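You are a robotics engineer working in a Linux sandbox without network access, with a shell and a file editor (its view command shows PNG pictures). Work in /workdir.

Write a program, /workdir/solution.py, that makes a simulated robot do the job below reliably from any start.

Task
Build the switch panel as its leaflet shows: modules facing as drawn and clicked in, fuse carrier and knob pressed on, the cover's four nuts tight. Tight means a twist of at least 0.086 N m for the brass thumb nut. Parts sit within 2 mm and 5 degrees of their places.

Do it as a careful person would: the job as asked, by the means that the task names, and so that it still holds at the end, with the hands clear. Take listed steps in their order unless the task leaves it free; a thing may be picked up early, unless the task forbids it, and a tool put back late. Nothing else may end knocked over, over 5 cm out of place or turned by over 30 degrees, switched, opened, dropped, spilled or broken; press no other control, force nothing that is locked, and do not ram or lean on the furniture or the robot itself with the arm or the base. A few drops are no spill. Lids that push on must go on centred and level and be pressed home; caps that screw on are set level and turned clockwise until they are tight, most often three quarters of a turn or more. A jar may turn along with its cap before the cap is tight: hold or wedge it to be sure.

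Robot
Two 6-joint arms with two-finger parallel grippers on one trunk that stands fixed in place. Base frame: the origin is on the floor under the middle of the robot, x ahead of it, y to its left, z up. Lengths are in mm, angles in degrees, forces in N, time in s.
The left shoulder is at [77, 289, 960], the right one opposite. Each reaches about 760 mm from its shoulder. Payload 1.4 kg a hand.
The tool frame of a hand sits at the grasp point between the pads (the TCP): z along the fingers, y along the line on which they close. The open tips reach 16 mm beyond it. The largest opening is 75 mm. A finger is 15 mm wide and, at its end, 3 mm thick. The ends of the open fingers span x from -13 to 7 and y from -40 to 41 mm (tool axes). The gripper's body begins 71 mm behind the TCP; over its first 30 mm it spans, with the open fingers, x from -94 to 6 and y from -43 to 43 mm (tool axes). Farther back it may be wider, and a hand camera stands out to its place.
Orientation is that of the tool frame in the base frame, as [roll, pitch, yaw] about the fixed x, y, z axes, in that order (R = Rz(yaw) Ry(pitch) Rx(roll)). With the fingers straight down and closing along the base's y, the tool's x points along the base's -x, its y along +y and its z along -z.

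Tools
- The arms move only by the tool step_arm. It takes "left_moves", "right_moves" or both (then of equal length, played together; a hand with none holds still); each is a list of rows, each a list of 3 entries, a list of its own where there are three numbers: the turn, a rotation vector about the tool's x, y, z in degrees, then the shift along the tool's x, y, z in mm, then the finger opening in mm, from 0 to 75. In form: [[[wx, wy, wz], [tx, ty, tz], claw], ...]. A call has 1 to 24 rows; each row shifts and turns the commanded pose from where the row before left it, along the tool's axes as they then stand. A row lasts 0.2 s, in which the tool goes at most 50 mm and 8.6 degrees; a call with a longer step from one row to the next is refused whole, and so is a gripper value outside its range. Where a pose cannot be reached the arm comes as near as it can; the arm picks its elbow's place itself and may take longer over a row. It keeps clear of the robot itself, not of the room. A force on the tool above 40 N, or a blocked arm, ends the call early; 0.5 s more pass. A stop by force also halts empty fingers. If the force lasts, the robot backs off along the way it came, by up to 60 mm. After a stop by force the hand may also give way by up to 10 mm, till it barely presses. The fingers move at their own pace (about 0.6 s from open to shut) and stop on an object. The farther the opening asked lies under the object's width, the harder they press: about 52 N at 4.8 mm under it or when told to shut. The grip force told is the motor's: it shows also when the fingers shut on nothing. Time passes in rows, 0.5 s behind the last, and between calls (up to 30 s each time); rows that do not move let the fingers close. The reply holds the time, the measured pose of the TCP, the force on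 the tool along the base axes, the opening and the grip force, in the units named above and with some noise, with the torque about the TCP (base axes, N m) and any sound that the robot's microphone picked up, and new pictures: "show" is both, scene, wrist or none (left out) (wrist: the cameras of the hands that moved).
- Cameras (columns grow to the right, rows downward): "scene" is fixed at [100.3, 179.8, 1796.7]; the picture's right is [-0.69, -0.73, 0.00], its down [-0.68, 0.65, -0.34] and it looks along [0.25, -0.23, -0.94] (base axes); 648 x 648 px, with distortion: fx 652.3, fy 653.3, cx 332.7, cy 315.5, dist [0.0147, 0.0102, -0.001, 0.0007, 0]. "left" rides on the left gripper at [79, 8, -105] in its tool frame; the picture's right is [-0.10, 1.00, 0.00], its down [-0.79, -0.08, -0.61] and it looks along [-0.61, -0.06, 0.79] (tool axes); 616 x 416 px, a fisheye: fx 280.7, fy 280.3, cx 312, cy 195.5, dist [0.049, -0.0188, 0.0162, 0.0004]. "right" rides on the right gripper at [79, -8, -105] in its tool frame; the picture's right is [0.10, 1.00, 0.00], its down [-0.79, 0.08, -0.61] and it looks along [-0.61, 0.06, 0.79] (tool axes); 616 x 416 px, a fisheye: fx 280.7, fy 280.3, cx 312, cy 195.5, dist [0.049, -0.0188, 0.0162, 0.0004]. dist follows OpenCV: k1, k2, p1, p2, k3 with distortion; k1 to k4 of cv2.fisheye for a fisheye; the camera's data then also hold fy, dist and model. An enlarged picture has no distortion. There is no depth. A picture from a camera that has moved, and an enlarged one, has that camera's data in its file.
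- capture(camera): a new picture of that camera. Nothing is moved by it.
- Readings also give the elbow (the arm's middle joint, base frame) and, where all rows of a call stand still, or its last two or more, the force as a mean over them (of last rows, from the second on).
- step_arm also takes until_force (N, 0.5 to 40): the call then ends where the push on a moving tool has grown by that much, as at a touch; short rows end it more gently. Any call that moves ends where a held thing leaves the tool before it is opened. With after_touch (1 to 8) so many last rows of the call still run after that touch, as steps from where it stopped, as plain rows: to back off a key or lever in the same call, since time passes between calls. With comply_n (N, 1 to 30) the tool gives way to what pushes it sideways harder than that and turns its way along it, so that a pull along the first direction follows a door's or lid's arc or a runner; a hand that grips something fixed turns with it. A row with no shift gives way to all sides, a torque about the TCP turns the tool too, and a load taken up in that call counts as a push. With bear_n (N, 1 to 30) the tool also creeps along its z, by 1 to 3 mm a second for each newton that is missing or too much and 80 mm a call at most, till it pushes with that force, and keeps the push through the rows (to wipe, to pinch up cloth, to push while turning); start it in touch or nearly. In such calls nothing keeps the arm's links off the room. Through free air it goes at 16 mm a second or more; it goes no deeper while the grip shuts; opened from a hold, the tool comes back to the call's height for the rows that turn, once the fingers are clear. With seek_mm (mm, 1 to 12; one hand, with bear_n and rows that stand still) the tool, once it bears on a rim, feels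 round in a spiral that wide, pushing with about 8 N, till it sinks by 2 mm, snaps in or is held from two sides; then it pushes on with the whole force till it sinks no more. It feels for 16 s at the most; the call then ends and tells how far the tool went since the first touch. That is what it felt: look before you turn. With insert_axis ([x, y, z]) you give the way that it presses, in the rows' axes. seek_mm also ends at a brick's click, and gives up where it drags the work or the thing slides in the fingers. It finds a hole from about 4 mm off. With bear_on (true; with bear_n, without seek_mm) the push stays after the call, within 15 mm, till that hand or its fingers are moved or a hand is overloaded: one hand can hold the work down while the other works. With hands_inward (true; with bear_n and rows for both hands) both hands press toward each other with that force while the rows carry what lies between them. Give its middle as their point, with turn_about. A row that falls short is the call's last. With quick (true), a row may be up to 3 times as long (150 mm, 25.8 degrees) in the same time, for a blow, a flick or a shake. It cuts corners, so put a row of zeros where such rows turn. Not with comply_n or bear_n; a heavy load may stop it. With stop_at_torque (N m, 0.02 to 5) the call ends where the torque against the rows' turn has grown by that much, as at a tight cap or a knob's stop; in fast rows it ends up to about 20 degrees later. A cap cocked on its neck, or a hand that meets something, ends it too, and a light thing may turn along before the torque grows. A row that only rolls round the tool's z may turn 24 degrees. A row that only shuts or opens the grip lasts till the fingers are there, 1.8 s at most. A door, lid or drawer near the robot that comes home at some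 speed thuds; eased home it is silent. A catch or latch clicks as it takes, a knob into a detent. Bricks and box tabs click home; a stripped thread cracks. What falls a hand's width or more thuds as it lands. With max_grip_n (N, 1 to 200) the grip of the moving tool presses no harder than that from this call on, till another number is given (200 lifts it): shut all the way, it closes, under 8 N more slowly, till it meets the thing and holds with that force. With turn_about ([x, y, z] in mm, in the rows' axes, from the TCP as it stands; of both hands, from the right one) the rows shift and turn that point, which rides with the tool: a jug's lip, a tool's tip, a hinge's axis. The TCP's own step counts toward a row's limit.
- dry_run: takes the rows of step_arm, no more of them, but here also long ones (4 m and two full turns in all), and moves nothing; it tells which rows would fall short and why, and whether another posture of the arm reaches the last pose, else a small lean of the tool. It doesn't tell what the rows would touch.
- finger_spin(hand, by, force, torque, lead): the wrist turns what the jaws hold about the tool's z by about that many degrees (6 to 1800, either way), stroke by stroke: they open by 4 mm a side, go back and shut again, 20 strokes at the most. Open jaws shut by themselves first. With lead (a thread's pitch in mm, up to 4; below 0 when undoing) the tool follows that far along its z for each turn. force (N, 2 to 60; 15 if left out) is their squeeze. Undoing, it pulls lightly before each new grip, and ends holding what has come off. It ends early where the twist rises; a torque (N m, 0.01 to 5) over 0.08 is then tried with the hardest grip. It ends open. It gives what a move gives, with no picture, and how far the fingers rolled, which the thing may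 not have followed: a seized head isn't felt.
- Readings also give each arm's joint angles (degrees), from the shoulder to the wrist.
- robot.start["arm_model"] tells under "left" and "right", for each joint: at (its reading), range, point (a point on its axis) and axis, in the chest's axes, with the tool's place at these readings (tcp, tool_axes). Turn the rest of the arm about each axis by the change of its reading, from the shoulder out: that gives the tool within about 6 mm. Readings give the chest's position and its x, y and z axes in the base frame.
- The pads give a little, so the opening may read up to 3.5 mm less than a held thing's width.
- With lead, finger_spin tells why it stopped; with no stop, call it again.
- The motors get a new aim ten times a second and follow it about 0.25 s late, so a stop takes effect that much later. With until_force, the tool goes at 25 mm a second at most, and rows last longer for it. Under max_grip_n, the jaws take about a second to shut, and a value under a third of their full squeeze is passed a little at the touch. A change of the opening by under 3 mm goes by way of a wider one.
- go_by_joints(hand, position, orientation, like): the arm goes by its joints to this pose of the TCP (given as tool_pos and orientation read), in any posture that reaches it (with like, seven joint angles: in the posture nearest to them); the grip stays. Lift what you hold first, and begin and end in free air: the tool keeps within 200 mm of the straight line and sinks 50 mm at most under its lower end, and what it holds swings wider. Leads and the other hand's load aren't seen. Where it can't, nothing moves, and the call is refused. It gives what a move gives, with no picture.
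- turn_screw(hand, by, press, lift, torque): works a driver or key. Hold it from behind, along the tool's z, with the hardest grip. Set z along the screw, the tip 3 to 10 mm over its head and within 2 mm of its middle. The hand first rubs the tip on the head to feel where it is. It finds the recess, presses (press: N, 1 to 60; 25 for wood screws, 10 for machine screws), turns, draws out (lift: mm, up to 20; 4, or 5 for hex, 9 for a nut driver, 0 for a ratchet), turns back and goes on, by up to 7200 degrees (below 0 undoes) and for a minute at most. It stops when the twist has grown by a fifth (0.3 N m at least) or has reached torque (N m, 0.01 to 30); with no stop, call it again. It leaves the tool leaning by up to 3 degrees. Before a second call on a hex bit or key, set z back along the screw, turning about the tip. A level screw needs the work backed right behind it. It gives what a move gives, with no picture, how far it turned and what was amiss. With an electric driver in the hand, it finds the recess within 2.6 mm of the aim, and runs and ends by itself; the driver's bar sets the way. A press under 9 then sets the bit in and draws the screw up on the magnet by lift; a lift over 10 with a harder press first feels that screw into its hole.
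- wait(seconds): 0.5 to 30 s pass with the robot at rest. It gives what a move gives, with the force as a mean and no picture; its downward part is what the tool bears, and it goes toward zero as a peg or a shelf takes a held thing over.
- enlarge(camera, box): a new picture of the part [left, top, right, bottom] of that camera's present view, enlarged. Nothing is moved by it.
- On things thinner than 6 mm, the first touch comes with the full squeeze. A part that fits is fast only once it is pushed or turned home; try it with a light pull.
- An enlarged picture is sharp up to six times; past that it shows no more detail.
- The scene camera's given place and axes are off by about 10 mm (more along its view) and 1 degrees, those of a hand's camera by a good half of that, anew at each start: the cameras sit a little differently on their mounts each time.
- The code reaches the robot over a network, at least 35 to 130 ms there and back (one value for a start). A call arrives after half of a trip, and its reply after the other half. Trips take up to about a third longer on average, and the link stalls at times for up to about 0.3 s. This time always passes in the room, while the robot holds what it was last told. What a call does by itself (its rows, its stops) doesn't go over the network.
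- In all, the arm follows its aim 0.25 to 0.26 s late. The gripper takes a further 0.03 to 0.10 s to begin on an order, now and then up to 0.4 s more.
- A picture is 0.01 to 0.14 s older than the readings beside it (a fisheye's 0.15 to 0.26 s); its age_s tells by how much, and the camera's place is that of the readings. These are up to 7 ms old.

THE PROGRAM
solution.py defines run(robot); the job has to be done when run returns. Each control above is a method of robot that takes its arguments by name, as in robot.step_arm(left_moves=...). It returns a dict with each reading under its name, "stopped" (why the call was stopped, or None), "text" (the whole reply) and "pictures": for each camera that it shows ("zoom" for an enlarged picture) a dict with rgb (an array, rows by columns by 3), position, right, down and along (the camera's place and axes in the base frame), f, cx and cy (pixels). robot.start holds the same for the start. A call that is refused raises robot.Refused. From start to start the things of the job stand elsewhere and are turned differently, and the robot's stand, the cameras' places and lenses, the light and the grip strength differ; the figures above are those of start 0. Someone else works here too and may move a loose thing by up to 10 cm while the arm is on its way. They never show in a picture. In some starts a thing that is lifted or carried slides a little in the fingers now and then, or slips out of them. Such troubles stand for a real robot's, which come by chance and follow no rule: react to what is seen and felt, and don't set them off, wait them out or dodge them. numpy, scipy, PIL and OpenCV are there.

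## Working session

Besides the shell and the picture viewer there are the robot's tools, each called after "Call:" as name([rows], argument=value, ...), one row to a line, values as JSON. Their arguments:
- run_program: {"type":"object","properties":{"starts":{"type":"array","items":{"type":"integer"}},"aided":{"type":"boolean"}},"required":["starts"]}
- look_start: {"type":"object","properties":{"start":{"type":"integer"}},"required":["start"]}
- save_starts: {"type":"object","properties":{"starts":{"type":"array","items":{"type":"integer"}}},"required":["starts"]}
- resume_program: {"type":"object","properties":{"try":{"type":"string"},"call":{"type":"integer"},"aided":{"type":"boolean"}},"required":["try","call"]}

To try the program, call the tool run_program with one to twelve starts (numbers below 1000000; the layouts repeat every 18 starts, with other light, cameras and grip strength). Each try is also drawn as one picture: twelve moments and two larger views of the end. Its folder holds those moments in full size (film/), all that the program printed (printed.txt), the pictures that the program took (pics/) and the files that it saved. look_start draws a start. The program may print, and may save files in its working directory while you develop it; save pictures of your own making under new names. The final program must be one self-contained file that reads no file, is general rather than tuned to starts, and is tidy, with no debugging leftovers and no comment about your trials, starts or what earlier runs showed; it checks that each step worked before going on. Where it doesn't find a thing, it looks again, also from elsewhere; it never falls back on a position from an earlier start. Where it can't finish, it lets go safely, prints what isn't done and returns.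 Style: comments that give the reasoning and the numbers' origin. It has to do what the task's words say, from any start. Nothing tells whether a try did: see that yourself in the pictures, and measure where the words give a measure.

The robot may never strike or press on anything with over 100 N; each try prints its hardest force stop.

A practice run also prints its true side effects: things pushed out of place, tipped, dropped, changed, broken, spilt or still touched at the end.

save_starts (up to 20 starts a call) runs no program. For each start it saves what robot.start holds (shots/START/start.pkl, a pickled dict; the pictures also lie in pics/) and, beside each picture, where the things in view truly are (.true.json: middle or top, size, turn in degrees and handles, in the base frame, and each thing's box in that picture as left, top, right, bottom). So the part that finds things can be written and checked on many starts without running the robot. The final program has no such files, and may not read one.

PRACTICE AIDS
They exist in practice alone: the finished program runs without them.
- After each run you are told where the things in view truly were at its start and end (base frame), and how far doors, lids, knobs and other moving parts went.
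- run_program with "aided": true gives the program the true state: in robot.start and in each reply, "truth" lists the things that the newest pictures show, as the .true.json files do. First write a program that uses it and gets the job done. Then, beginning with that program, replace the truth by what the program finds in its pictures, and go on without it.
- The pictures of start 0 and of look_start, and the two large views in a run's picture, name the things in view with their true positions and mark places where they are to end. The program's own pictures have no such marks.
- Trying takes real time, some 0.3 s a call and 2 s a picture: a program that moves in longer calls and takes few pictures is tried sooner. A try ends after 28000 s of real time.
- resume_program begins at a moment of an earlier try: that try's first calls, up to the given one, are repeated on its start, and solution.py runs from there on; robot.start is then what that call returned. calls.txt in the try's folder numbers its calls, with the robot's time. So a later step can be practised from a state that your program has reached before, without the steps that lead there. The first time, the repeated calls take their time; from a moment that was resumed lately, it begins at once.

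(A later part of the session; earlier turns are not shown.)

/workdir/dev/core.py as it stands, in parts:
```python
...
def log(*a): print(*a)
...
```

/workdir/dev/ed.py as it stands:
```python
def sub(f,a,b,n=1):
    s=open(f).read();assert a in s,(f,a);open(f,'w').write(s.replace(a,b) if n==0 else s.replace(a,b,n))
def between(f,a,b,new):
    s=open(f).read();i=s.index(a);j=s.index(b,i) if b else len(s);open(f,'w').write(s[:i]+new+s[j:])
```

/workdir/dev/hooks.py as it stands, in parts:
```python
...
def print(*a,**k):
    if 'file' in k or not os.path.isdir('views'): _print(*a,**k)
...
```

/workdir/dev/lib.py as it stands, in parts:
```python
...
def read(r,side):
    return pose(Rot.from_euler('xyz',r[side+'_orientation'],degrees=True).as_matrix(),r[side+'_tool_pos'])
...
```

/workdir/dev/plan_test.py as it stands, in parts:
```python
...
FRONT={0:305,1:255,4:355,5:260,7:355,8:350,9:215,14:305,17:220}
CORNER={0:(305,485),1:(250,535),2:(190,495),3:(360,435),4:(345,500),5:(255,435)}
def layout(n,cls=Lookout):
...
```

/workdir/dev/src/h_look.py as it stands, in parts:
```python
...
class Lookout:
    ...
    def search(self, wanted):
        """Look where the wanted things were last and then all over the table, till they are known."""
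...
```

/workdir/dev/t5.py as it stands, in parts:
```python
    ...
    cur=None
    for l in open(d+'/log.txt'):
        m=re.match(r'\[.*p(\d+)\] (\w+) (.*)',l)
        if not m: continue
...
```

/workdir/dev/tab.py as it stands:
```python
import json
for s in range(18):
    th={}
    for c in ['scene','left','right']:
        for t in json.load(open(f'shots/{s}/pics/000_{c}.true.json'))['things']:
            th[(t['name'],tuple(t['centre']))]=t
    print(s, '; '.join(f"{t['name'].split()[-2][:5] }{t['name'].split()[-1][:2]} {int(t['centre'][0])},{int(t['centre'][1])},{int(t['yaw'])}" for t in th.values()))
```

```bash
cd /workdir/dev; for s in 42 43 44 45 46 47 48 49 50 51 52 53; do echo "== $s"; ./sm 34_$s "SURVEY|STEP|TROUBLE|CRASH|END|DROP|tilt [0-9]+>" 125 | grep -v "TROUBLE dropped" | sed -E 's/^[0-9]+ c[0-9]+ //; s/\[.attempt.*//; s/\[.step.,//'; done
```

```text
== 42
p39 SURVEY True 208 missing [] [300. 430.]
p42 DROP nut table [383. 189. 863.]
p69 STEP nut True 349
p73 TROUBLE a pose is out of the right arm's reach  'let_fall', 'reading']
p80 DROP knob table [469. -337. 807.]
p82 STEP knob True 441
p85 DROP fuse base table [444. -290. 826.]
p88 PLAN fuse base right 3.6 lean 0 5 tilt 85>90 [387. -319.] [398. -460.]
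p95 PLAN fuse base right 0.3 lean 30 55 tilt 84>0 [397. -461.] [545. -230.]
p117 STEP fuse base True 696
p120 DROP rocker base [512. -18. 823.]
p371 TROUBLE not found: rocker  'fit', 'fetch', 'at_hand', 'search']
p371 STEP rocker False 2583
p371 END
== 43
p51 SURVEY True 246 missing [] [355. 485.]
p55 DROP nut table [421. 207. 861.]
p57 STEP nut True 287
p60 DROP carrier table [642. -262. 812.]
p62 PLAN carrier right 35.4 w 16.0 lean 44 45 tilt 179>90 [607. -266. 760.] [395. -140.]
p68 OUT OF STEP [1.4 -1.61 0.03 0.59 -6.77 0.08] time: 383.8
p68 TROUBLE the right arm fell short  'right', 'set_down', 'slide', 'follow']
p72 PLAN carrier right 40.4 w 16.0 lean 44 45 tilt 179>90 [608. -263. 760.] [395. -140.]
p80 PLAN carrier left 0.1 w 16.0 lean 44 10 tilt 54>0 [397. -146. 749.] [500. 220.]
p91 STEP carrier True 570
p95 TROUBLE the lamp is not where it should be  'let_fall', 'pick', 'sight']
p102 DROP lamp table [465. 380. 785.]
p204 PLAN lamp left 0.2 lean 27 55 tilt 82>0 [429. 377.] [395. 415.]
p227 STEP lamp True 1513
p230 DROP dimmer table [461. -185. 772.]
p249 STEP dimmer True 1669
p253 DROP rocker table [441. -306. 817.]
p272 STEP rocker True 1838
p272 END
== 44
p109 SURVEY True 500 missing [] [345. 490.]
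p112 TROUBLE the left arm was stopped: stopped in row 11 (left hand): the held thing left the tool; the commanded po
p199 DROP nut table [478. 238. 782.]
p201 PLAN nut left 5.0 w 14.0 lean 13 15 tilt 90>90 [461. 221. 751.] [401. 36.]
p232 PLAN nut left 15.4 w 19.0 lean 5 50 tilt 51>0 [466. 56. 785.] [395. -185.]
p232 OUT OF STEP [-0.49 -1.4 2.17 -5.31 0.16 -0.09] time: 1032.2
p232 TROUBLE the left arm fell short  'right', 'pick', 'reach', 'travel', 'go', 'follow']
p243 PLAN nut left 2.2 w 19.0 lean 51 40 tilt 91>0 [401. 38. 749.] [395. 100.]
p251 STEP nut True 1139
p255 DROP knob table [492. -351. 822.]
p263 PLAN knob right 33.6 w 23.8 lean 53 30 tilt 167>90 [538. -277. 760.] [401. -344.]
p264 TROUBLE the knob is not where it should be  'right', 'pick', 'reach', 'sight']
p272 PLAN knob right 28.7 w 15.2 lean 31 25 tilt 108>90 [533. -271. 753.] [432. -468.]
p273 TROUBLE the knob is not where it should be  'right', 'pick', 'reach', 'sight']
p274 PLAN knob right 31.5 w 23.8 lean 16 25 tilt 109>90 [532. -273. 753.] [399. -192.]
p281 PLAN knob right 42.9 w 23.8 lean 49 40 tilt 179>90 [394. -188. 754.] [374. -179.]
p284 TROUBLE the knob is not where it should be  'right', 'pick', 'sight']
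p288 PLAN knob right 32.5 w 23.8 lean 51 40 tilt 179>90 [400. -183. 757.] [374. -179.]
p295 PLAN knob right 5.8 w 23.8 lean 11 10 tilt 89>90 [374. -183. 751.] [386. -191.]
p303 PLAN knob right 1.3 w 23.8 lean 52 35 tilt 87>0 [385. -195. 752.] [380. 40.]
p310 STEP knob True 1582
p313 DROP fuse base table [428. -254. 903.]
p315 PLAN fuse base right 3.4 lean 7 0 tilt 92>90 [533. -312.] [395. -335.]
p323 PLAN fuse base right 1.2 lean 35 50 tilt 85>0 [396. -334.] [380. -185.]
p342 OUT OF STEP [0.24 0.65 0.3 3.06 -1.13 0.43] time: 1832.0
p342 TROUBLE the left arm fell short  'fit', 'press', 'align', 'lower', 'follow']
p352 STEP fuse base True 1886
p356 DROP rocker base [559. 103. 825.]
p450 PLAN rocker right 3.7 lean 30 25 tilt 85>90 [517. 11.] [395. -327.]
p460 PLAN rocker right 0.9 lean 34 50 tilt 84>0 [393. -327.] [470. -155.]
p472 TROUBLE the fingers did not close on the rocker  'fit', 'fetch', 'pick', 'shut']
p491 STEP rocker True 2953
p491 END
== 45
p51 SURVEY True 265 missing [] [210. 435.]
p54 DROP nut table [272. 294. 934.]
p63 STEP nut True 354
p66 DROP carrier table [355. 114. 899.]
p232 PLAN carrier right 5.7 w 16.0 lean 54 35 tilt 178>90 [422. 51. 827.] [260. -170.]
p233 TROUBLE the carrier is not where it should be  'right', 'pick', 'reach', 'sight']
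p261 PLAN carrier left 0.1 w 16.0 lean 44 10 tilt 34>0 [472. 285. 760.] [380. 175.]
p262 TROUBLE the carrier is not where it should be  'right', 'pick', 'reach', 'sight']
p280 PLAN carrier left 8.7 w 16.0 lean 52 35 tilt 174>90 [484. 334. 784.] [260. 160.]
p281 TROUBLE the carrier is not where it should be  'right', 'pick', 'reach', 'sight']
p477 PLAN carrier left 1.4 w 32.0 lean 32 45 tilt 77>0 [481. 346. 763.] [380. 175.]
p478 TROUBLE the carrier is not where it should be  'right', 'pick', 'reach', 'sight']
p481 PLAN carrier left 21.2 w 16.0 lean 51 40 tilt 174>90 [479. 331. 780.] [260. 160.]
p482 TROUBLE the carrier is not where it should be  'right', 'pick', 'reach', 'sight']
p610 PLAN carrier left 0.0 w 16.0 lean 39 5 tilt 44>0 [335. 360. 764.] [260. -80.]
p611 TROUBLE the carrier is not where it should be  'right', 'pick', 'reach', 'sight']
p656 PLAN carrier right 0.7 w 32.0 lean 10 50 tilt 60>0 [309. -90. 798.] [425. -470.]
p657 TROUBLE the carrier is not where it should be  'right', 'pick', 'reach', 'sight']
p657 STEP carrier False 3912
p657 END
== 46
p41 SURVEY True 217 missing [] [305. 490.]
p45 DROP nut table [365. 132. 848.]
p47 PLAN nut left 16.7 w 19.0 lean 22 50 tilt 162>90 [363. 103. 753.] [350. 212.]
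p48 TROUBLE the nut is not where it should be  'right', 'pick', 'reach', 'sight']
p51 STEP nut True 302
p54 DROP knob table [309. -274. 966.]
p96 PLAN knob right 3.7 w 23.8 lean 23 10 tilt 77>90 [435. 75. 810.] [352. -28.]
p97 TROUBLE the knob is not where it should be  'right', 'pick', 'reach', 'sight']
p101 PLAN knob right 3.8 w 23.8 lean 52 30 tilt 68>90 [428. 25. 811.] [352. -28.]
p102 TROUBLE the knob is not where it should be  'right', 'pick', 'reach', 'sight']
p108 PLAN knob left 4.2 w 23.8 lean 3 25 tilt 62>90 [431. 68. 803.] [356. 211.]
p110 TROUBLE the fingers did not close on the knob  'right', 'pick', 'shut']
p111 PLAN knob right 18.0 w 23.8 lean 63 35 tilt 62>90 [456. 65. 786.] [352. -28.]
p112 TROUBLE the knob is not where it should be  'right', 'pick', 'reach', 'sight']
p113 PLAN knob right 19.3 w 23.8 lean 38 10 tilt 63>90 [456. 52. 787.] [352. -28.]
p114 TROUBLE the knob is not where it should be  'right', 'pick', 'reach', 'sight']
p115 PLAN knob right 19.3 w 23.8 lean 15 15 tilt 63>90 [456. 52. 787.] [354. -87.]
p116 TROUBLE the knob is not where it should be  'right', 'pick', 'reach', 'sight']
p117 PLAN knob right 21.0 w 23.8 lean 33 5 tilt 63>90 [456. 52. 787.] [352. -28.]
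p118 TROUBLE the knob is not where it should be  'right', 'pick', 'reach', 'sight']
p118 STEP knob False 743
p122 DROP fuse base table [421. -322. 816.]
p144 STEP fuse base True 921
p147 DROP rocker table [496. -185. 873.]
p168 PLAN rocker left 7.6 lean 59 40 tilt 148>90 [415. 62.] [338. 185.]
p169 TROUBLE the rocker is not where it should be  'fit', 'fetch', 'pick', 'reach', 'sight']
p453 TROUBLE not found: rocker  'fit', 'fetch', 'at_hand', 'search']
p453 STEP rocker False 3188
p453 END
== 47
p51 SURVEY True 255 missing [] [245. 490.]
p54 DROP nut table [280. 198. 797.]
p56 STEP nut True 293
p59 DROP carrier table [253. -303. 930.]
p80 STEP carrier True 445
p83 DROP lamp table [367. -319. 857.]
p89 OUT OF STEP [0.55 -2.24 3.95 -2.28 0.21 0.26] time: 532.5
p89 TROUBLE the right arm fell short  'fit', 'set_in', 'travel', 'go', 'follow']
p92 TROUBLE the lamp is not where it should be ['recover', 'put_back', 'set_down', 'sight']
p307 TROUBLE not found: lamp  'fit', 'fetch', 'at_hand', 'search']
p307 STEP lamp False 2242
p307 END
== 48
p105 SURVEY True 515 missing ['nut'] [295. 490.]
p108 DROP nut table [365. 219. 852.]
p110 PLAN nut left 32.8 w 19.0 lean 27 50 tilt 163>90 [373. 224. 754.] [332. 244.]
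p221 OUT OF STEP [-0.49 -1.87 3.99 -1.2 0.24 -0.25] time: 1027.1
p221 TROUBLE the right arm fell short  'right', 'at_hand', 'search', 'look_at', 'travel', 'go', 'follow']
p311 PLAN nut left 2.0 w 19.0 lean 40 50 tilt 90>0 [343. 260. 752.] [335. -170.]
p319 STEP nut True 1463
p322 DROP knob table [502. -168. 819.]
p324 PLAN knob left 2.4 w 23.8 lean 46 40 tilt 86>0 [488. -232. 749.] [335. 250.]
p332 STEP knob True 1576
p335 DROP fuse base table [423. -377. 790.]
p350 STEP fuse base True 1727
p353 DROP rocker table [561. -263. 812.]
p355 PLAN rocker right 0.7 lean 48 30 tilt 78>0 [573. -311.] [335. -455.]
p375 STEP rocker True 1925
p378 DROP socket table [331. 4. 806.]
p406 OUT OF STEP [-0.13 -1.49 3.39 -1.86 -0.06 -0.07] time: 2117.3
p406 TROUBLE the right arm fell short  'fit', 'fetch', 'at_hand', 'search', 'look_at', 'travel', 'go', 'fo
p442 PLAN socket left 5.5 lean 56 35 tilt 169>90 [563. 402.] [422. 255.]
p443 TROUBLE the socket is not where it should be  'fit', 'fetch', 'pick', 'reach', 'sight']
p795 TROUBLE not found: socket  'fit', 'fetch', 'at_hand', 'search']
p795 STEP socket False 4285
p795 END
== 49
p43 SURVEY True 213 missing [] [190. 495.]
p46 DROP nut table [342. 227. 837.]
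p48 STEP nut True 256
p51 DROP carrier table [415. -132. 859.]
p70 PLAN carrier left 0.1 w 16.0 lean 22 20 tilt 42>0 [364. 345. 757.] [290. 205.]
p71 TROUBLE the carrier is not where it should be  'right', 'pick', 'reach', 'sight']
p77 PLAN carrier left 42.0 w 16.0 lean 29 45 tilt 156>90 [363. 409. 783.] [238. 188.]
p78 TROUBLE the carrier is not where it should be  'right', 'pick', 'reach', 'sight']
p92 PLAN carrier left 0.4 w 32.0 lean 38 0 tilt 38>0 [479. 456. 761.] [290. 205.]
p93 TROUBLE the carrier is not where it should be  'right', 'pick', 'reach', 'sight']
p97 PLAN carrier left 1.8 w 32.0 lean 29 10 tilt 39>0 [480. 462. 753.] [290. 205.]
p98 TROUBLE the carrier is not where it should be  'right', 'pick', 'reach', 'sight']
p99 PLAN carrier left 2.5 w 32.0 lean 49 10 tilt 39>0 [463. 464. 752.] [290. 205.]
p100 TROUBLE the carrier is not where it should be  'right', 'pick', 'reach', 'sight']
p101 PLAN carrier left 5.9 w 32.0 lean 34 5 tilt 39>0 [454. 465. 752.] [290. 205.]
p102 TROUBLE the carrier is not where it should be  'right', 'pick', 'reach', 'sight']
p103 PLAN carrier left 5.5 w 32.0 lean 34 5 tilt 39>0 [456. 461. 753.] [290. 205.]
p104 TROUBLE the carrier is not where it should be  'right', 'pick', 'reach', 'sight']
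p104 STEP carrier False 720
p107 DROP lamp table [389. -312. 850.]
p115 PLAN lamp right 4.4 lean 43 45 tilt 178>90 [346. -300.] [284. 183.]
p116 TROUBLE the lamp is not where it should be  'fit', 'fetch', 'pick', 'reach', 'sight']
p235 PLAN lamp right 3.3 lean 5 0 tilt 85>90 [339. -305.] [276. -448.]
p326 PLAN lamp right 1.0 lean 37 55 tilt 92>0 [276. -446.] [410. -185.]
p327 TROUBLE the lamp is not where it should be  'fit', 'fetch', 'pick', 'reach', 'sight']
p362 PLAN lamp right 3.1 lean 5 10 tilt 85>90 [277. -446.] [410. -162.]
p367 OUT OF STEP [-0.15 -2.63 -0.94 3.66 -0.81 -0.09] time: 2597.2
p367 TROUBLE the right arm fell short  'fit', 'fetch', 'set_down', 'slide', 'follow']
p397 PLAN lamp right 3.3 lean 30 55 tilt 85>0 [276. -447.] [410. -185.]
p409 PLAN lamp right 0.0 lean 16 55 tilt 39>0 [404. -172.] [410. -185.]
p411 TROUBLE the lamp is not where it should be  'fit', 'fetch', 'pick', 'reach', 'align', 'sight']
p414 PLAN lamp right 3.9 lean 40 10 tilt 40>90 [403. -171.] [359. -432.]
p415 TROUBLE the lamp is not where it should be  'fit', 'fetch', 'pick', 'reach', 'sight']
p418 PLAN lamp right 4.7 lean 10 50 tilt 40>0 [402. -171.] [410. -185.]
p420 TROUBLE the lamp is not where it should be  'fit', 'fetch', 'pick', 'reach', 'align', 'sight']
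p423 PLAN lamp right 7.5 lean 30 20 tilt 40>90 [402. -171.] [207. -425.]
p424 TROUBLE the lamp is not where it should be  'fit', 'fetch', 'pick', 'reach', 'sight']
p424 STEP lamp False 3036
p424 END
== 50
p64 SURVEY True 265 missing [] [305. 585.]
p67 DROP nut table [360. 275. 853.]
p74 PLAN nut left 15.0 w 19.0 lean 55 50 tilt 105>0 [394. 252. 786.] [350. -65.]
p75 TROUBLE the nut is not where it should be  'right', 'pick', 'reach', 'sight']
p76 PLAN nut left 17.7 w 14.0 lean 15 5 tilt 104>90 [385. 245. 785.] [354. -71.]
p77 TROUBLE the nut is not where it should be  'right', 'pick', 'reach', 'sight']
p78 PLAN nut left 19.9 w 19.0 lean 29 15 tilt 104>90 [376. 242. 785.] [355. -0.]
p79 TROUBLE the nut is not where it should be  'right', 'pick', 'reach', 'sight']
p80 PLAN nut left 19.4 w 19.0 lean 29 15 tilt 103>90 [372. 241. 784.] [355. -0.]
p82 TROUBLE the nut is not where it should be  'right', 'pick', 'reach', 'align', 'sight']
p83 PLAN nut left 20.4 w 19.0 lean 54 50 tilt 102>0 [363. 238. 783.] [530. -50.]
p84 TROUBLE the nut is not where it should be  'right', 'pick', 'reach', 'sight']
p85 PLAN nut left 19.5 w 19.0 lean 47 35 tilt 102>90 [364. 239. 783.] [354. -71.]
p86 TROUBLE the nut is not where it should be  'right', 'pick', 'reach', 'sight']
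p87 PLAN nut left 22.0 w 19.0 lean 57 45 tilt 102>0 [362. 238. 784.] [380. 415.]
p88 TROUBLE the nut is not where it should be  'right', 'pick', 'reach', 'sight']
p88 STEP nut False 507
p91 DROP knob base [517. 61. 836.]
p103 PLAN knob right 4.0 w 15.2 lean 68 25 tilt 87>90 [507. 93. 805.] [447. -354.]
p104 TROUBLE the knob is not where it should be  'right', 'pick', 'reach', 'sight']
p111 PLAN knob right 1.7 w 23.8 lean 48 35 tilt 81>0 [468. 161. 818.] [470. -470.]
p112 TROUBLE the knob is not where it should be  'right', 'pick', 'reach', 'sight']
p116 PLAN knob right 1.9 w 23.8 lean 42 20 tilt 62>0 [490. 123. 800.] [470. -410.]
p117 TROUBLE the knob is not where it should be  'right', 'pick', 'reach', 'sight']
p118 PLAN knob right 2.3 w 23.8 lean 54 10 tilt 64>0 [494. 120. 799.] [350. -380.]
p119 TROUBLE the knob is not where it should be  'right', 'pick', 'reach', 'sight']
p120 PLAN knob right 2.7 w 23.8 lean 69 5 tilt 64>0 [494. 119. 799.] [440. -350.]
p121 TROUBLE the knob is not where it should be  'right', 'pick', 'reach', 'sight']
p122 PLAN knob right 3.2 w 23.8 lean 19 50 tilt 65>0 [494. 119. 798.] [470. -470.]
p123 TROUBLE the knob is not where it should be  'right', 'pick', 'reach', 'sight']
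p124 PLAN knob right 3.1 w 23.8 lean 28 40 tilt 65>0 [491. 118. 799.] [440. -350.]
p125 TROUBLE the knob is not where it should be  'right', 'pick', 'reach', 'sight']
p125 STEP knob False 846
p128 DROP fuse base table [442. -188. 826.]
p130 PLAN fuse base right 3.2 lean 14 10 tilt 86>90 [563. -277.] [440. -327.]
p138 PLAN fuse base right 1.0 lean 30 55 tilt 85>0 [440. -323.] [350. -65.]
p157 STEP fuse base True 1099
p161 DROP rocker table [431. -173. 796.]
p163 PLAN rocker right 1.2 lean 50 35 tilt 85>0 [440. -186.] [350. -65.]
p164 TROUBLE the rocker is not where it should be  'fit', 'fetch', 'pick', 'reach', 'sight']
p165 PLAN rocker right 3.8 lean 20 25 tilt 85>90 [440. -187.] [464. -492.]
p536 PLAN rocker right 0.1 lean 30 55 tilt 85>0 [455. -490.] [350. -5.]
p555 STEP rocker True 3865
p555 END
== 51
p54 SURVEY True 258 missing [] [350. 495.]
p57 DROP nut table [385. 204. 816.]
p59 STEP nut True 292
p63 DROP carrier table [436. -250. 840.]
p65 PLAN carrier right 18.4 w 22.0 lean 15 15 tilt 91>90 [512. -205. 744.] [466. -473.]
p74 PLAN carrier right 0.2 w 32.0 lean 36 5 tilt 31>0 [458. -478. 745.] [395. -185.]
p78 TROUBLE the carrier is not where it should be  'right', 'pick', 'sight']
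p80 TROUBLE the carrier is not where it should be ['recover', 'put_back', 'set_down', 'sight']
p82 TROUBLE the carrier is not where it should be ['recover', 'put_back', 'set_down', 'sight']
p98 PLAN carrier left 0.5 w 32.0 lean 41 10 tilt 31>0 [553. 465. 762.] [500. 220.]
p99 TROUBLE the carrier is not where it should be  'right', 'pick', 'reach', 'sight']
p109 PLAN carrier left 10.1 w 32.0 lean 39 0 tilt 53>90 [570. 452. 749.] [500. 205.]
p111 TROUBLE the carrier is not where it should be  'right', 'pick', 'reach', 'align', 'sight']
p121 PLAN carrier left 0.7 w 32.0 lean 41 10 tilt 32>0 [595. 465. 760.] [500. 220.]
p122 TROUBLE the carrier is not where it should be  'right', 'pick', 'reach', 'sight']
p145 PLAN carrier left 2.4 w 32.0 lean 30 0 tilt 30>0 [555. 465. 761.] [500. 220.]
p146 TROUBLE the carrier is not where it should be  'right', 'pick', 'reach', 'sight']
p146 STEP carrier False 881
p149 DROP lamp table [537. -285. 826.]
p152 PLAN lamp right 3.4 lean 3 5 tilt 84>90 [462. -314.] [530. -373.]
p161 PLAN lamp right 0.6 lean 30 55 tilt 85>0 [530. -376.] [395. -470.]
p188 STEP lamp True 1192
p191 TROUBLE a pose is out of the left arm's reach  'let_fall', 'reading']
p198 DROP dimmer table [253. 303. 918.]
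p502 TROUBLE not found: dimmer  'fit', 'fetch', 'at_hand', 'search']
p502 STEP dimmer False 2927
p502 END
== 52
p54 SURVEY True 271 missing [] [250. 435.]
p58 DROP nut table [348. 38. 831.]
p60 STEP nut True 313
p63 DROP knob table [506. -211. 783.]
p65 STEP knob True 350
p68 TROUBLE a pose is out of the right arm's reach  'let_fall', 'reading']
p75 DROP fuse base table [274. 289. 924.]
p130 TROUBLE the fuse base is not where it should be  'fit', 'fetch', 'pick', 'reach', 'align', 'sight']
p227 PLAN fuse base left 16.1 lean 59 35 tilt 173>90 [392. 29.] [290. 153.]
p228 TROUBLE the fuse base is not where it should be  'fit', 'fetch', 'pick', 'reach', 'sight']
p241 TROUBLE the fuse base is not where it should be  'fit', 'fetch', 'pick', 'reach', 'sight']
p313 PLAN fuse base left 4.8 lean 44 20 tilt 153>90 [398. -27.] [296. 287.]
p314 TROUBLE the fuse base is not where it should be  'fit', 'fetch', 'pick', 'reach', 'sight']
p485 TROUBLE the fuse base is not where it should be  'fit', 'fetch', 'pick', 'reach', 'sight']
p489 TROUBLE the fingers did not close on the fuse base  'fit', 'fetch', 'pick', 'shut']
p489 STEP fuse base False 3337
p489 END
== 53
p57 SURVEY True 283 missing [] [220. 540.]
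p60 DROP nut base [331. 190. 824.]
p68 TROUBLE the nut is not where it should be  'right', 'pick', 'sight']
p74 PLAN nut right 16.5 w 19.0 lean 49 40 tilt 178>90 [262. -153. 755.] [352. -327.]
p76 TROUBLE the nut is not where it should be  'right', 'pick', 'reach', 'align', 'sight']
p77 PLAN nut right 23.1 w 19.0 lean 50 40 tilt 179>90 [262. -153. 754.] [352. -327.]
p79 TROUBLE the nut is not where it should be  'right', 'pick', 'reach', 'align', 'sight']
p80 PLAN nut right 31.1 w 19.0 lean 50 40 tilt 179>90 [262. -153. 754.] [352. -327.]
p82 TROUBLE the nut is not where it should be  'right', 'pick', 'reach', 'align', 'sight']
p87 STEP nut True 545
p90 DROP carrier table [283. -298. 927.]
p92 PLAN carrier right 4.4 w 22.0 lean 4 0 tilt 89>90 [355. -350. 747.] [314. -450.]
p97 OUT OF STEP [0.16 -2.97 -1.23 4.39 0.53 0.13] time: 640.8
p97 TROUBLE the right arm fell short  'right', 'set_down', 'slide', 'follow']
p101 PLAN carrier right 4.6 w 32.0 lean 4 0 tilt 93>90 [353. -350. 749.] [354. -306.]
p111 PLAN carrier right 4.6 w 32.0 lean 1 0 tilt 91>90 [352. -309. 746.] [354. -306.]
p123 PLAN carrier right 4.6 w 32.0 lean 1 0 tilt 91>90 [353. -308. 746.] [354. -306.]
p132 PLAN carrier right 4.6 w 32.0 lean 1 0 tilt 91>90 [353. -307. 746.] [354. -306.]
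p139 PLAN carrier right 4.7 w 32.0 lean 3 0 tilt 89>90 [352. -306. 747.] [354. -306.]
p144 TROUBLE not righted  'right']
p146 PLAN carrier right 1.6 w 32.0 lean 39 50 tilt 89>0 [354. -307. 748.] [440. -455.]
p148 TROUBLE the carrier is not where it should be  'right', 'pick', 'reach', 'align', 'sight']
p149 PLAN carrier right 4.9 w 32.0 lean 2 0 tilt 89>90 [354. -308. 746.] [312. -453.]
p155 OUT OF STEP [0.82 -2.88 -1.16 4.49 2.68 0.62] time: 1146.3
p155 TROUBLE the right arm fell short  'right', 'set_down', 'slide', 'follow']
p159 STEP carrier True 1179
p162 DROP lamp table [298. 103. 839.]
p201 PLAN lamp right 15.3 lean 54 25 tilt 79>0 [297. 57.] [260. -365.]
p228 STEP lamp True 1665
p231 DROP dimmer base [429. 21. 825.]
p249 STEP dimmer True 1820
p252 TROUBLE a pose is out of the right arm's reach  'let_fall', 'reading']
p259 DROP rocker table [269. 146. 837.]
p272 STEP rocker True 2011
p272 END
```

```bash
cd /workdir/dev
python3 - <<'EOF'
import re
sub=lambda s:re.sub(r'\s+',' ',s)
from ed import sub as S
S('plan_test.py','5:(255,435)}','5:(255,435),6:(300,430),7:(355,485),8:(345,490),9:(210,435),10:(305,490),11:(245,490),12:(295,490),13:(190,495),14:(305,585),15:(350,495),16:(250,435),17:(220,540)}')
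EOF
cat > ex.py <<'EOF'
# list examine calls of a run: python3 ex.py RUN_START from to [table|top]
import sys,re,glob
n,s=sys.argv[1].split('_');L=open(glob.glob(f'/workdir/runs/{int(n):03d}_start{s}*')[0]+'/log.txt').read().split('\n')
W={'fuse base':'fuse base','lamp':'lamp','rocker':'rocker','dimmer':'dimmer module','usb':'usb','socket':'three-pin','carrier':'blue fuse','knob':'black dimmer','nut':'brass'}
k=0
for a,b in zip(L,L[1:]):
    if 'EXAM' in b:
        p=int(re.search(r' p(\d+)\]',b).group(1))
        if not int(sys.argv[2])<=p<=int(sys.argv[3]): continue
        kinds=eval(re.search(r"EXAM \w+ (\[.*?\])",b).group(1));tr=eval(b[b.rindex("] [")+2:]);tr=[t for t in tr if any(W[x][:8] in t for x in kinds)]
        if tr or 'EXAM True' in b:
            k+=1
            if k<=int((sys.argv[4:] or [5])[0]): print(s,p,re.sub(r"[ ]+|'",' ',a[a.index('ident')+6:]),'OK' if 'EXAM True' in b else '--',[re.sub(r' +',' ',t[t.index('['):]) for t in tr][:1])
EOF
python3 ex.py 34_48 111 311 4; python3 ex.py 34_49 116 362 7;  python3 ex.py 34_50 165 536 3; python3 ex.py 34_43 102 204 3; python3 ex.py 34_44 112 199 4;python3 ex.py 34_42 120 371 3; python3 ex.py 34_44 356 450 3
```

```text
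48 310 [340. 254. 755.] [( nut , 0.88, 90), ( nut , 0.29, 3)] OK []
49 119 [ 354. -300. 755.] [( lamp , 0.36, 176), ( lamp , 0.08, 3)] -- ['[ 360. -302. 750.] tilt 85 yaw 20.0 foot -2']
49 125 [ 356. -302. 755.] [( lamp , 0.42, 82), ( lamp , 0.05, 0)] -- ['[ 360. -302. 750.] tilt 85 yaw 20.0 foot -2']
49 144 [ 354. -298. 755.] [( lamp , 0.48, 85), ( lamp , 0.06, 3)] -- ['[ 360. -302. 750.] tilt 85 yaw 20.0 foot -2']
49 148 [ 354. -300. 755.] [( lamp , 0.48, 85), ( lamp , 0.14, 1)] -- ['[ 360. -302. 750.] tilt 85 yaw 20.0 foot -2']
49 208 [ 354. -300. 755.] [( lamp , 0.44, 81), ( lamp , 0.06, 2)] -- ['[ 360. -302. 750.] tilt 85 yaw 20.0 foot -2']
49 213 [ 354. -300. 755.] [( lamp , 0.38, 84), ( lamp , 0.06, 0)] -- ['[ 360. -302. 750.] tilt 85 yaw 20.0 foot -2']
49 235 [ 356. -300. 755.] [( lamp , 0.69, 85), ( lamp , 0.04, 0)] OK ['[ 360. -302. 750.] tilt 85 yaw 20.0 foot -2']
50 172 [ 476. -472. 755.] [( rocker , 0.6, 84), ( rocker , 0.01, 1)] -- ['[ 468. -474. 768.] tilt 85 yaw 76.0 foot 15']
50 181 [ 478. -472. 755.] [( rocker , 0.75, 85), ( rocker , 0.01, 1)] -- ['[ 468. -474. 768.] tilt 85 yaw 76.0 foot 15']
50 191 [ 476. -470. 755.] [( rocker , 0.24, 125), ( rocker , 0.0, 1)] -- ['[ 468. -474. 768.] tilt 85 yaw 76.0 foot 15']
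43 107 [428. 360. 755.] [( lamp , 0.42, 146), ( lamp , 0.09, 6)] -- ['[421. 361. 750.] tilt 85 yaw -91.0 foot -2']
43 204 [428. 354. 755.] [( lamp , 0.96, 82), ( lamp , 0.04, 0)] OK ['[421. 361. 750.] tilt 85 yaw -91.0 foot -2']
44 114 [490. 230. 755.] [( nut , 0.45, 72), ( nut , 0.34, 1)] -- ['[501. 226. 749.] tilt 90 yaw 117.0 foot -4']
44 119 [490. 232. 755.] [( nut , 0.27, 85), ( nut , 0.25, 0)] -- ['[501. 226. 749.] tilt 90 yaw 117.0 foot -4']
44 133 [490. 230. 755.] [( nut , 0.3, 2), ( nut , 0.28, 81)] -- ['[501. 226. 749.] tilt 90 yaw 117.0 foot -4']
44 196 [490. 228. 755.] [( nut , 0.61, 43), ( nut , 0.44, 2)] OK ['[501. 226. 749.] tilt 90 yaw 117.0 foot -4']
42 124 [453.24 -32.05 808.16] [( rocker , 0.54, 161), ( rocker , 0.12, 1)] -- ['[442. -49. 785.] tilt 77 yaw -174.0 foot 17']
42 132 [453.1 -32.69 808.15] [( rocker , 0.46, 83), ( rocker , 0.18, 4)] -- ['[442. -49. 785.] tilt 77 yaw -174.0 foot 17']
42 136 [452.9 -72.69 808.15] [( rocker , 0.35, 45), ( rocker , 0.09, 1)] -- ['[442. -49. 785.] tilt 77 yaw -174.0 foot 17']
44 362 [532.18 46.51 807.65] [( rocker , 0.53, 85), ( rocker , 0.2, 1)] -- ['[540. 22. 799.] tilt 85 yaw -134.0 foot 46']
44 365 [578.47 9.17 807.48] [( rocker , 0.37, 137), ( rocker , 0.04, 1)] -- ['[540. 22. 799.] tilt 85 yaw -134.0 foot 46']
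44 432 [578.14 8.18 807.41] [( rocker , 0.4, 39), ( rocker , 0.18, 1)] -- ['[540. 22. 799.] tilt 85 yaw -134.0 foot 46']
```

```bash
cd /workdir/dev; wc -l src/*.py; cat src/a_geom.py src/b_arm.py
```

```text
    81 src/a_geom.py
   193 src/b_arm.py
   195 src/c_vision.py
   227 src/d_models.py
   285 src/e_scene.py
   194 src/f_find.py
   178 src/g_plan.py
   232 src/g_take.py
   178 src/h_look.py
   202 src/i_handle.py
   208 src/j_job.py
  2173 total
import contextlib
import dataclasses
import functools
import itertools

import cv2
import numpy as np
from scipy.spatial import ConvexHull
from scipy.spatial.transform import Rotation

# ----------------------------------------------------------------------------------------------
# Poses (4 x 4 matrices; mm and degrees throughout)
# ----------------------------------------------------------------------------------------------

DOWN = np.diag([-1.0, 1.0, -1.0])  # the tool's axes with the fingers down, closing along y


def turn(axis, degrees):
    """Rotation about the axis 'x', 'y' or 'z'."""
    c, s = np.cos(np.radians(degrees)), np.sin(np.radians(degrees))
    return np.array({"x": [[1, 0, 0], [0, c, -s], [0, s, c]],
                     "y": [[c, 0, s], [0, 1, 0], [-s, 0, c]],
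                     "z": [[c, -s, 0], [s, c, 0], [0, 0, 1]]}[axis])


def rotvec(R):
    return np.degrees(cv2.Rodrigues(np.ascontiguousarray(R[:3, :3]))[0][:, 0])


def from_rotvec(w):
    return cv2.Rodrigues(np.radians(np.asarray(w, float)))[0]


def pose(R=None, p=(0, 0, 0)):
    T = np.eye(4)
    if R is not None:
        T[:3, :3] = R
    T[:3, 3] = p
    return T


def shift(x=0.0, y=0.0, z=0.0):
    return pose(p=(x, y, z))


def flat(x, y, z, yaw):
    """An upright pose."""
    return pose(turn("z", yaw), (x, y, z))


def inv(T):
    return pose(T[:3, :3].T, -T[:3, :3].T @ T[:3, 3])


def apply(T, points):
    return np.asarray(points, float) @ T[:3, :3].T + T[:3, 3]


def twist(T):
    """A pose as six numbers: shift, then rotation vector."""
    return np.r_[T[:3, 3], rotvec(T)]


def untwist(v):
    return pose(from_rotvec(v[3:]), v[:3])


def yaw_of(T):
    return np.degrees(np.arctan2(T[1, 0] - T[0, 1], T[0, 0] + T[1, 1]))


def tilt_of(T):
    return np.degrees(np.arccos(np.clip(T[2, 2], -1, 1)))


def wrap(angle, period=360.0):
    return (angle + period / 2) % period - period / 2


def unit(v):
    return v / (np.linalg.norm(v, axis=-1, keepdims=True) + 1e-12)
# ----------------------------------------------------------------------------------------------
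# The arms
# ----------------------------------------------------------------------------------------------

# Six joints (the readings' third angle is a dummy): shoulder turn, shoulder lift, elbow, wrist
# pitch, wrist swing, roll. Ranges and link lengths are those of robot.start["arm_model"].
JOINT_LOW = np.array([-148.0, -88, 20, -88, 2, -118])  # the elbow is kept short of straight (14)
JOINT_HIGH = np.array([173.0, 118, 175, 88, 178, 118])
UPPER_ARM, FOREARM, WRIST, HAND = 264.0, np.array([245.0, 0, 60]), 74.0, np.array([-44, 0, -166.3])
# How far a moving joint trails its aim (friction), and how far the link trails the motor (play).
FRICTION = np.array([0.4, 1.2, 0.7, 0.5, 0.6, 0.65])
PLAY = np.array([0.22, 0.0, 0.0, 0.5, 0.3, 0.85])
FULL_GRIP = 200  # as max_grip_n this lifts the limit
STIFFNESS = np.array([80.0, 80, 80, 10, 10, 10])  # N m a radian, from pressing on the table


def turns(axis, degrees):
    """Poses that turn about the axis 0, 1 or 2, for an array of angles."""
    a = np.radians(degrees)
    T = np.zeros(np.shape(a) + (4, 4))
    i, j = (axis + 1) % 3, (axis + 2) % 3
    T[..., axis, axis] = T[..., 3, 3] = 1
    T[..., i, i] = T[..., j, j] = np.cos(a)
    T[..., j, i] = np.sin(a)
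    T[..., i, j] = -T[..., j, i]
    return T


def links(sign, q):
    """Poses of elbow, wrist pitch, wrist swing and tool; sign is 1 for the right arm, -1 for the left."""
    q = np.moveaxis(np.asarray(q, float), -1, 0)
    upper = shift(60, -300 * sign, 960) @ turns(2, sign * q[0]) @ shift(20) @ turns(1, q[1])
    elbow = upper @ shift(z=UPPER_ARM) @ turns(1, q[2] - 90)
    pitch = elbow @ shift(*FOREARM) @ turns(1, q[3] - 90)
    swing = pitch @ shift(z=-WRIST) @ turns(0, -sign * (q[4] - 90))
    return elbow, pitch, swing, swing @ turns(2, -sign * q[5]) @ pose(DOWN, HAND)


def forward(sign, q):
    return links(sign, q)[-1]


def backward(sign, T):
    """Joint angles for tool poses; NaN where the arm is too short."""
    R = T[..., :3, :3] @ DOWN
    wrist = T[..., :3, 3] - R @ HAND - [60, -300 * sign, 960]
    azimuth = np.degrees(np.arctan2(wrist[..., 1], wrist[..., 0]))
    M = turns(2, -azimuth)[..., :3, :3] @ R
    pitch = np.arctan2(M[..., 0, 2], M[..., 2, 2])
    swing = np.degrees(np.arcsin(np.clip(M[..., 1, 2], -1, 1)))
    roll = np.degrees(np.arctan2(M[..., 1, 0], M[..., 1, 1]))
    out = np.hypot(wrist[..., 0], wrist[..., 1]) - 20 + WRIST * np.sin(pitch)
    up = wrist[..., 2] + WRIST * np.cos(pitch)
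    lower = np.linalg.norm(FOREARM)
    cos = (out ** 2 + up ** 2 - UPPER_ARM ** 2 - lower ** 2) / (2 * UPPER_ARM * lower)
    bend = np.arccos(np.where(np.abs(cos) < 1, cos, np.nan))
    lift = np.degrees(np.arctan2(out, up) - np.arctan2(lower * np.sin(bend), UPPER_ARM + lower * np.cos(bend)))
    elbow = np.degrees(bend + np.arctan2(FOREARM[2], FOREARM[0]))
    return np.stack([sign * azimuth, lift, elbow, np.degrees(pitch) - lift - elbow + 180,
                     90 + sign * swing, -sign * roll], -1)


def spare(q):
    """Degrees left to the nearest joint limit (negative beyond it)."""
    return np.nan_to_num(np.minimum(q - JOINT_LOW, JOINT_HIGH - q).min(-1), nan=-99.0)


def jacobian(sign, q):
    """Shift (mm) and turn (degrees) of the tool, in the base's axes, for a degree of each joint."""
    T = forward(sign, q + np.r_[np.zeros((1, 6)), 0.01 * np.eye(6)])
    S = T[1:, :3, :3] @ T[0, :3, :3].T
    return 100 * np.c_[T[1:, :3, 3] - T[0, :3, 3], np.degrees(S[:, [2, 0, 1], [1, 2, 0]])].T


class Trouble(Exception):
    """A step did not work out; the caller may try it again in another way."""


class NotFound(Trouble):
    """Something was looked for everywhere, from several sides."""


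class Arm:
    """Drives one arm in terms of its joint readings.

    The rows of step_arm add up on the commanded pose, so the joint angles of that pose (the aim)
    are kept here. A joint comes to rest short of its aim by its friction; that lag is learnt for
    both directions and added to the aim.
    """

    def __init__(self, robot, side):
        self.robot, self.side, self.sign = robot, side, 1 if side == "right" else -1
        self.note(robot.start)
        self.lose_step()
        self.claw = min(75.0, self.width)
        self.sense = np.zeros(6)  # at which end of its play each joint stands
        self.forget_lag()

    def forget_lag(self):
        self.lag, self.practised, self.tries = {1: FRICTION.copy(), -1: -FRICTION}, self.q, 0

    def note(self, reply):
        def reading(name):
            return np.array(reply[f"{self.side}_{name}"], float)

        self.reply, self.force, self.moment = reply, reading("wrist_force"), reading("moment")
        self.width, self.squeeze = float(reading("grip_width")), float(reading("grasp_force"))
        # The angles are rounded to 0.1 degrees; the tool's position tells them more finely.
        q = np.delete(reading("joint angles"), 2)
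        J = jacobian(self.sign, q)[:3]
        self.q = q + J.T @ np.linalg.solve(J @ J.T + 4 * np.eye(3), reading("tool_pos") - forward(self.sign, q)[:3, 3])

    def lose_step(self):
        """The commanded pose now lies somewhere near where the arm stands."""
        self.aim, self.goal, self.way, self.in_step = self.q.copy(), self.q.copy(), np.zeros(6), False

    def fall_in_step(self):
        """Make sure of the commanded pose; only go_by_joints sets it outright. For free air."""
        q = np.clip(self.aim, JOINT_LOW - [0, 0, 4, 0, 0, 0], JOINT_HIGH)
        T = forward(self.sign, q)
        with contextlib.suppress(self.robot.Refused):
            self.note(self.robot.go_by_joints(
                hand=self.side, position=T[:3, 3].tolist(), like=np.insert(q, 2, 0).tolist(),
                orientation=Rotation.from_matrix(T[:3, :3]).as_euler("xyz", degrees=True).tolist()))
            self.aim, self.in_step = q, True

    def play(self, aims, pace=1.0, **options):
        """Lead the aim through these joint angles; pace is the share of the longest row allowed."""
        steps, last = [], self.aim
        for aim in np.clip(aims, JOINT_LOW - [0, 0, 4, 0, 0, 0], JOINT_HIGH):
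            for count in itertools.count(1):
                between = np.linspace(last, aim, count + 1)
                T = forward(self.sign, between)
                rows = np.array([twist(inv(a) @ b) for a, b in zip(T, T[1:])])
                if (np.linalg.norm(rows.reshape(-1, 2, 3), axis=2) < pace * np.array([48, 8.3])).all():
                    break
            steps += zip(between[1:], rows)
            last = aim
        for first in range(0, len(steps), 24):
            part = steps[first:first + 24]
            rows = [[row[3:].tolist(), row[:3].tolist(), self.claw] for _, row in part]
            self.note(self.robot.step_arm(**{self.side + "_moves": rows}, **options, **({"quick": True} if pace > 1 else {})))
            self.aim = part[-1][0]
            if self.reply["stopped"]:
                self.lose_step()
                raise Trouble(f"the {self.side} arm was stopped: {self.reply['stopped']}")

    def lead(self):
        return np.where(self.way > 0, self.lag[1], self.lag[-1]) * np.abs(self.way)

    def follow(self, path, pace=1.0, **options):
        """Go through these joint readings, each joint aimed ahead by its lag."""
        if np.isnan(path).any():
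            raise Trouble(f"a path is out of the {self.side} arm's reach")
        aims = []
        for q in path:
            step = q - self.goal
            way = np.where(np.abs(step) > 0.06, np.sign(step), self.way)
            if (way != self.way).any():  # take up the friction first, so that all joints start together
                self.way = way
                aims.append(self.goal + self.lead())
            self.goal, self.sense = q, np.clip(self.sense + step / (PLAY + 0.1), -1, 1)
            aims.append(q + self.lead())
        self.play(aims + aims[-1:] * (2 if pace > 1 else 0), pace, **options)  # a quick move takes longer to settle
        # The robot does not follow toward its own body or past its reach, and forgets that part of the way.
        if (np.abs(self.q - self.goal) > FRICTION + 2.5).any():
            log("OUT OF STEP", self.q - self.goal, self.reply["text"][:300])  #DEV
            self.lose_step()
            raise Trouble(f"the {self.side} arm fell short")

    def learn(self):
        """After a free move: what the joints fell short by is added to their lag.

        They stick and slip by some 0.2 degrees, so the more tries at one place, the less each counts.
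        """
        self.tries = 1 + self.tries * (np.abs(self.goal - self.practised).max() < 5)
        self.practised = self.goal.copy()
        share = max(0.3, 1 / (0.35 + self.tries))
        lag = np.clip((self.lead() + share * (self.goal - self.q)) * self.way, -0.6, 2 * FRICTION + 1)
        for way in (1, -1):
            self.lag[way] = np.where(self.way == way, way * lag, self.lag[way])

    def push(self, force, rows=3):
        """Bear on what the tool touches with this force (N, base axes), by aiming the joints past it."""
        torque = jacobian(self.sign, self.q)[:3].T @ force * np.degrees(1e-3)
        self.way = np.where(np.abs(torque) > 0.1, np.sign(torque), self.way)
        with contextlib.suppress(Trouble):  # a joint that stays far behind its aim counts as blocked
            self.play(np.linspace(self.aim, self.goal + self.lead() + np.degrees(torque / STIFFNESS), rows + 1)[1:])

    def set_claw(self, opening, grip=FULL_GRIP):
        if abs(opening - self.claw) > 0.5 or opening == 0:
            self.claw = float(np.clip(opening, 0, 75))
            self.play([self.aim] * 2, max_grip_n=grip)
```

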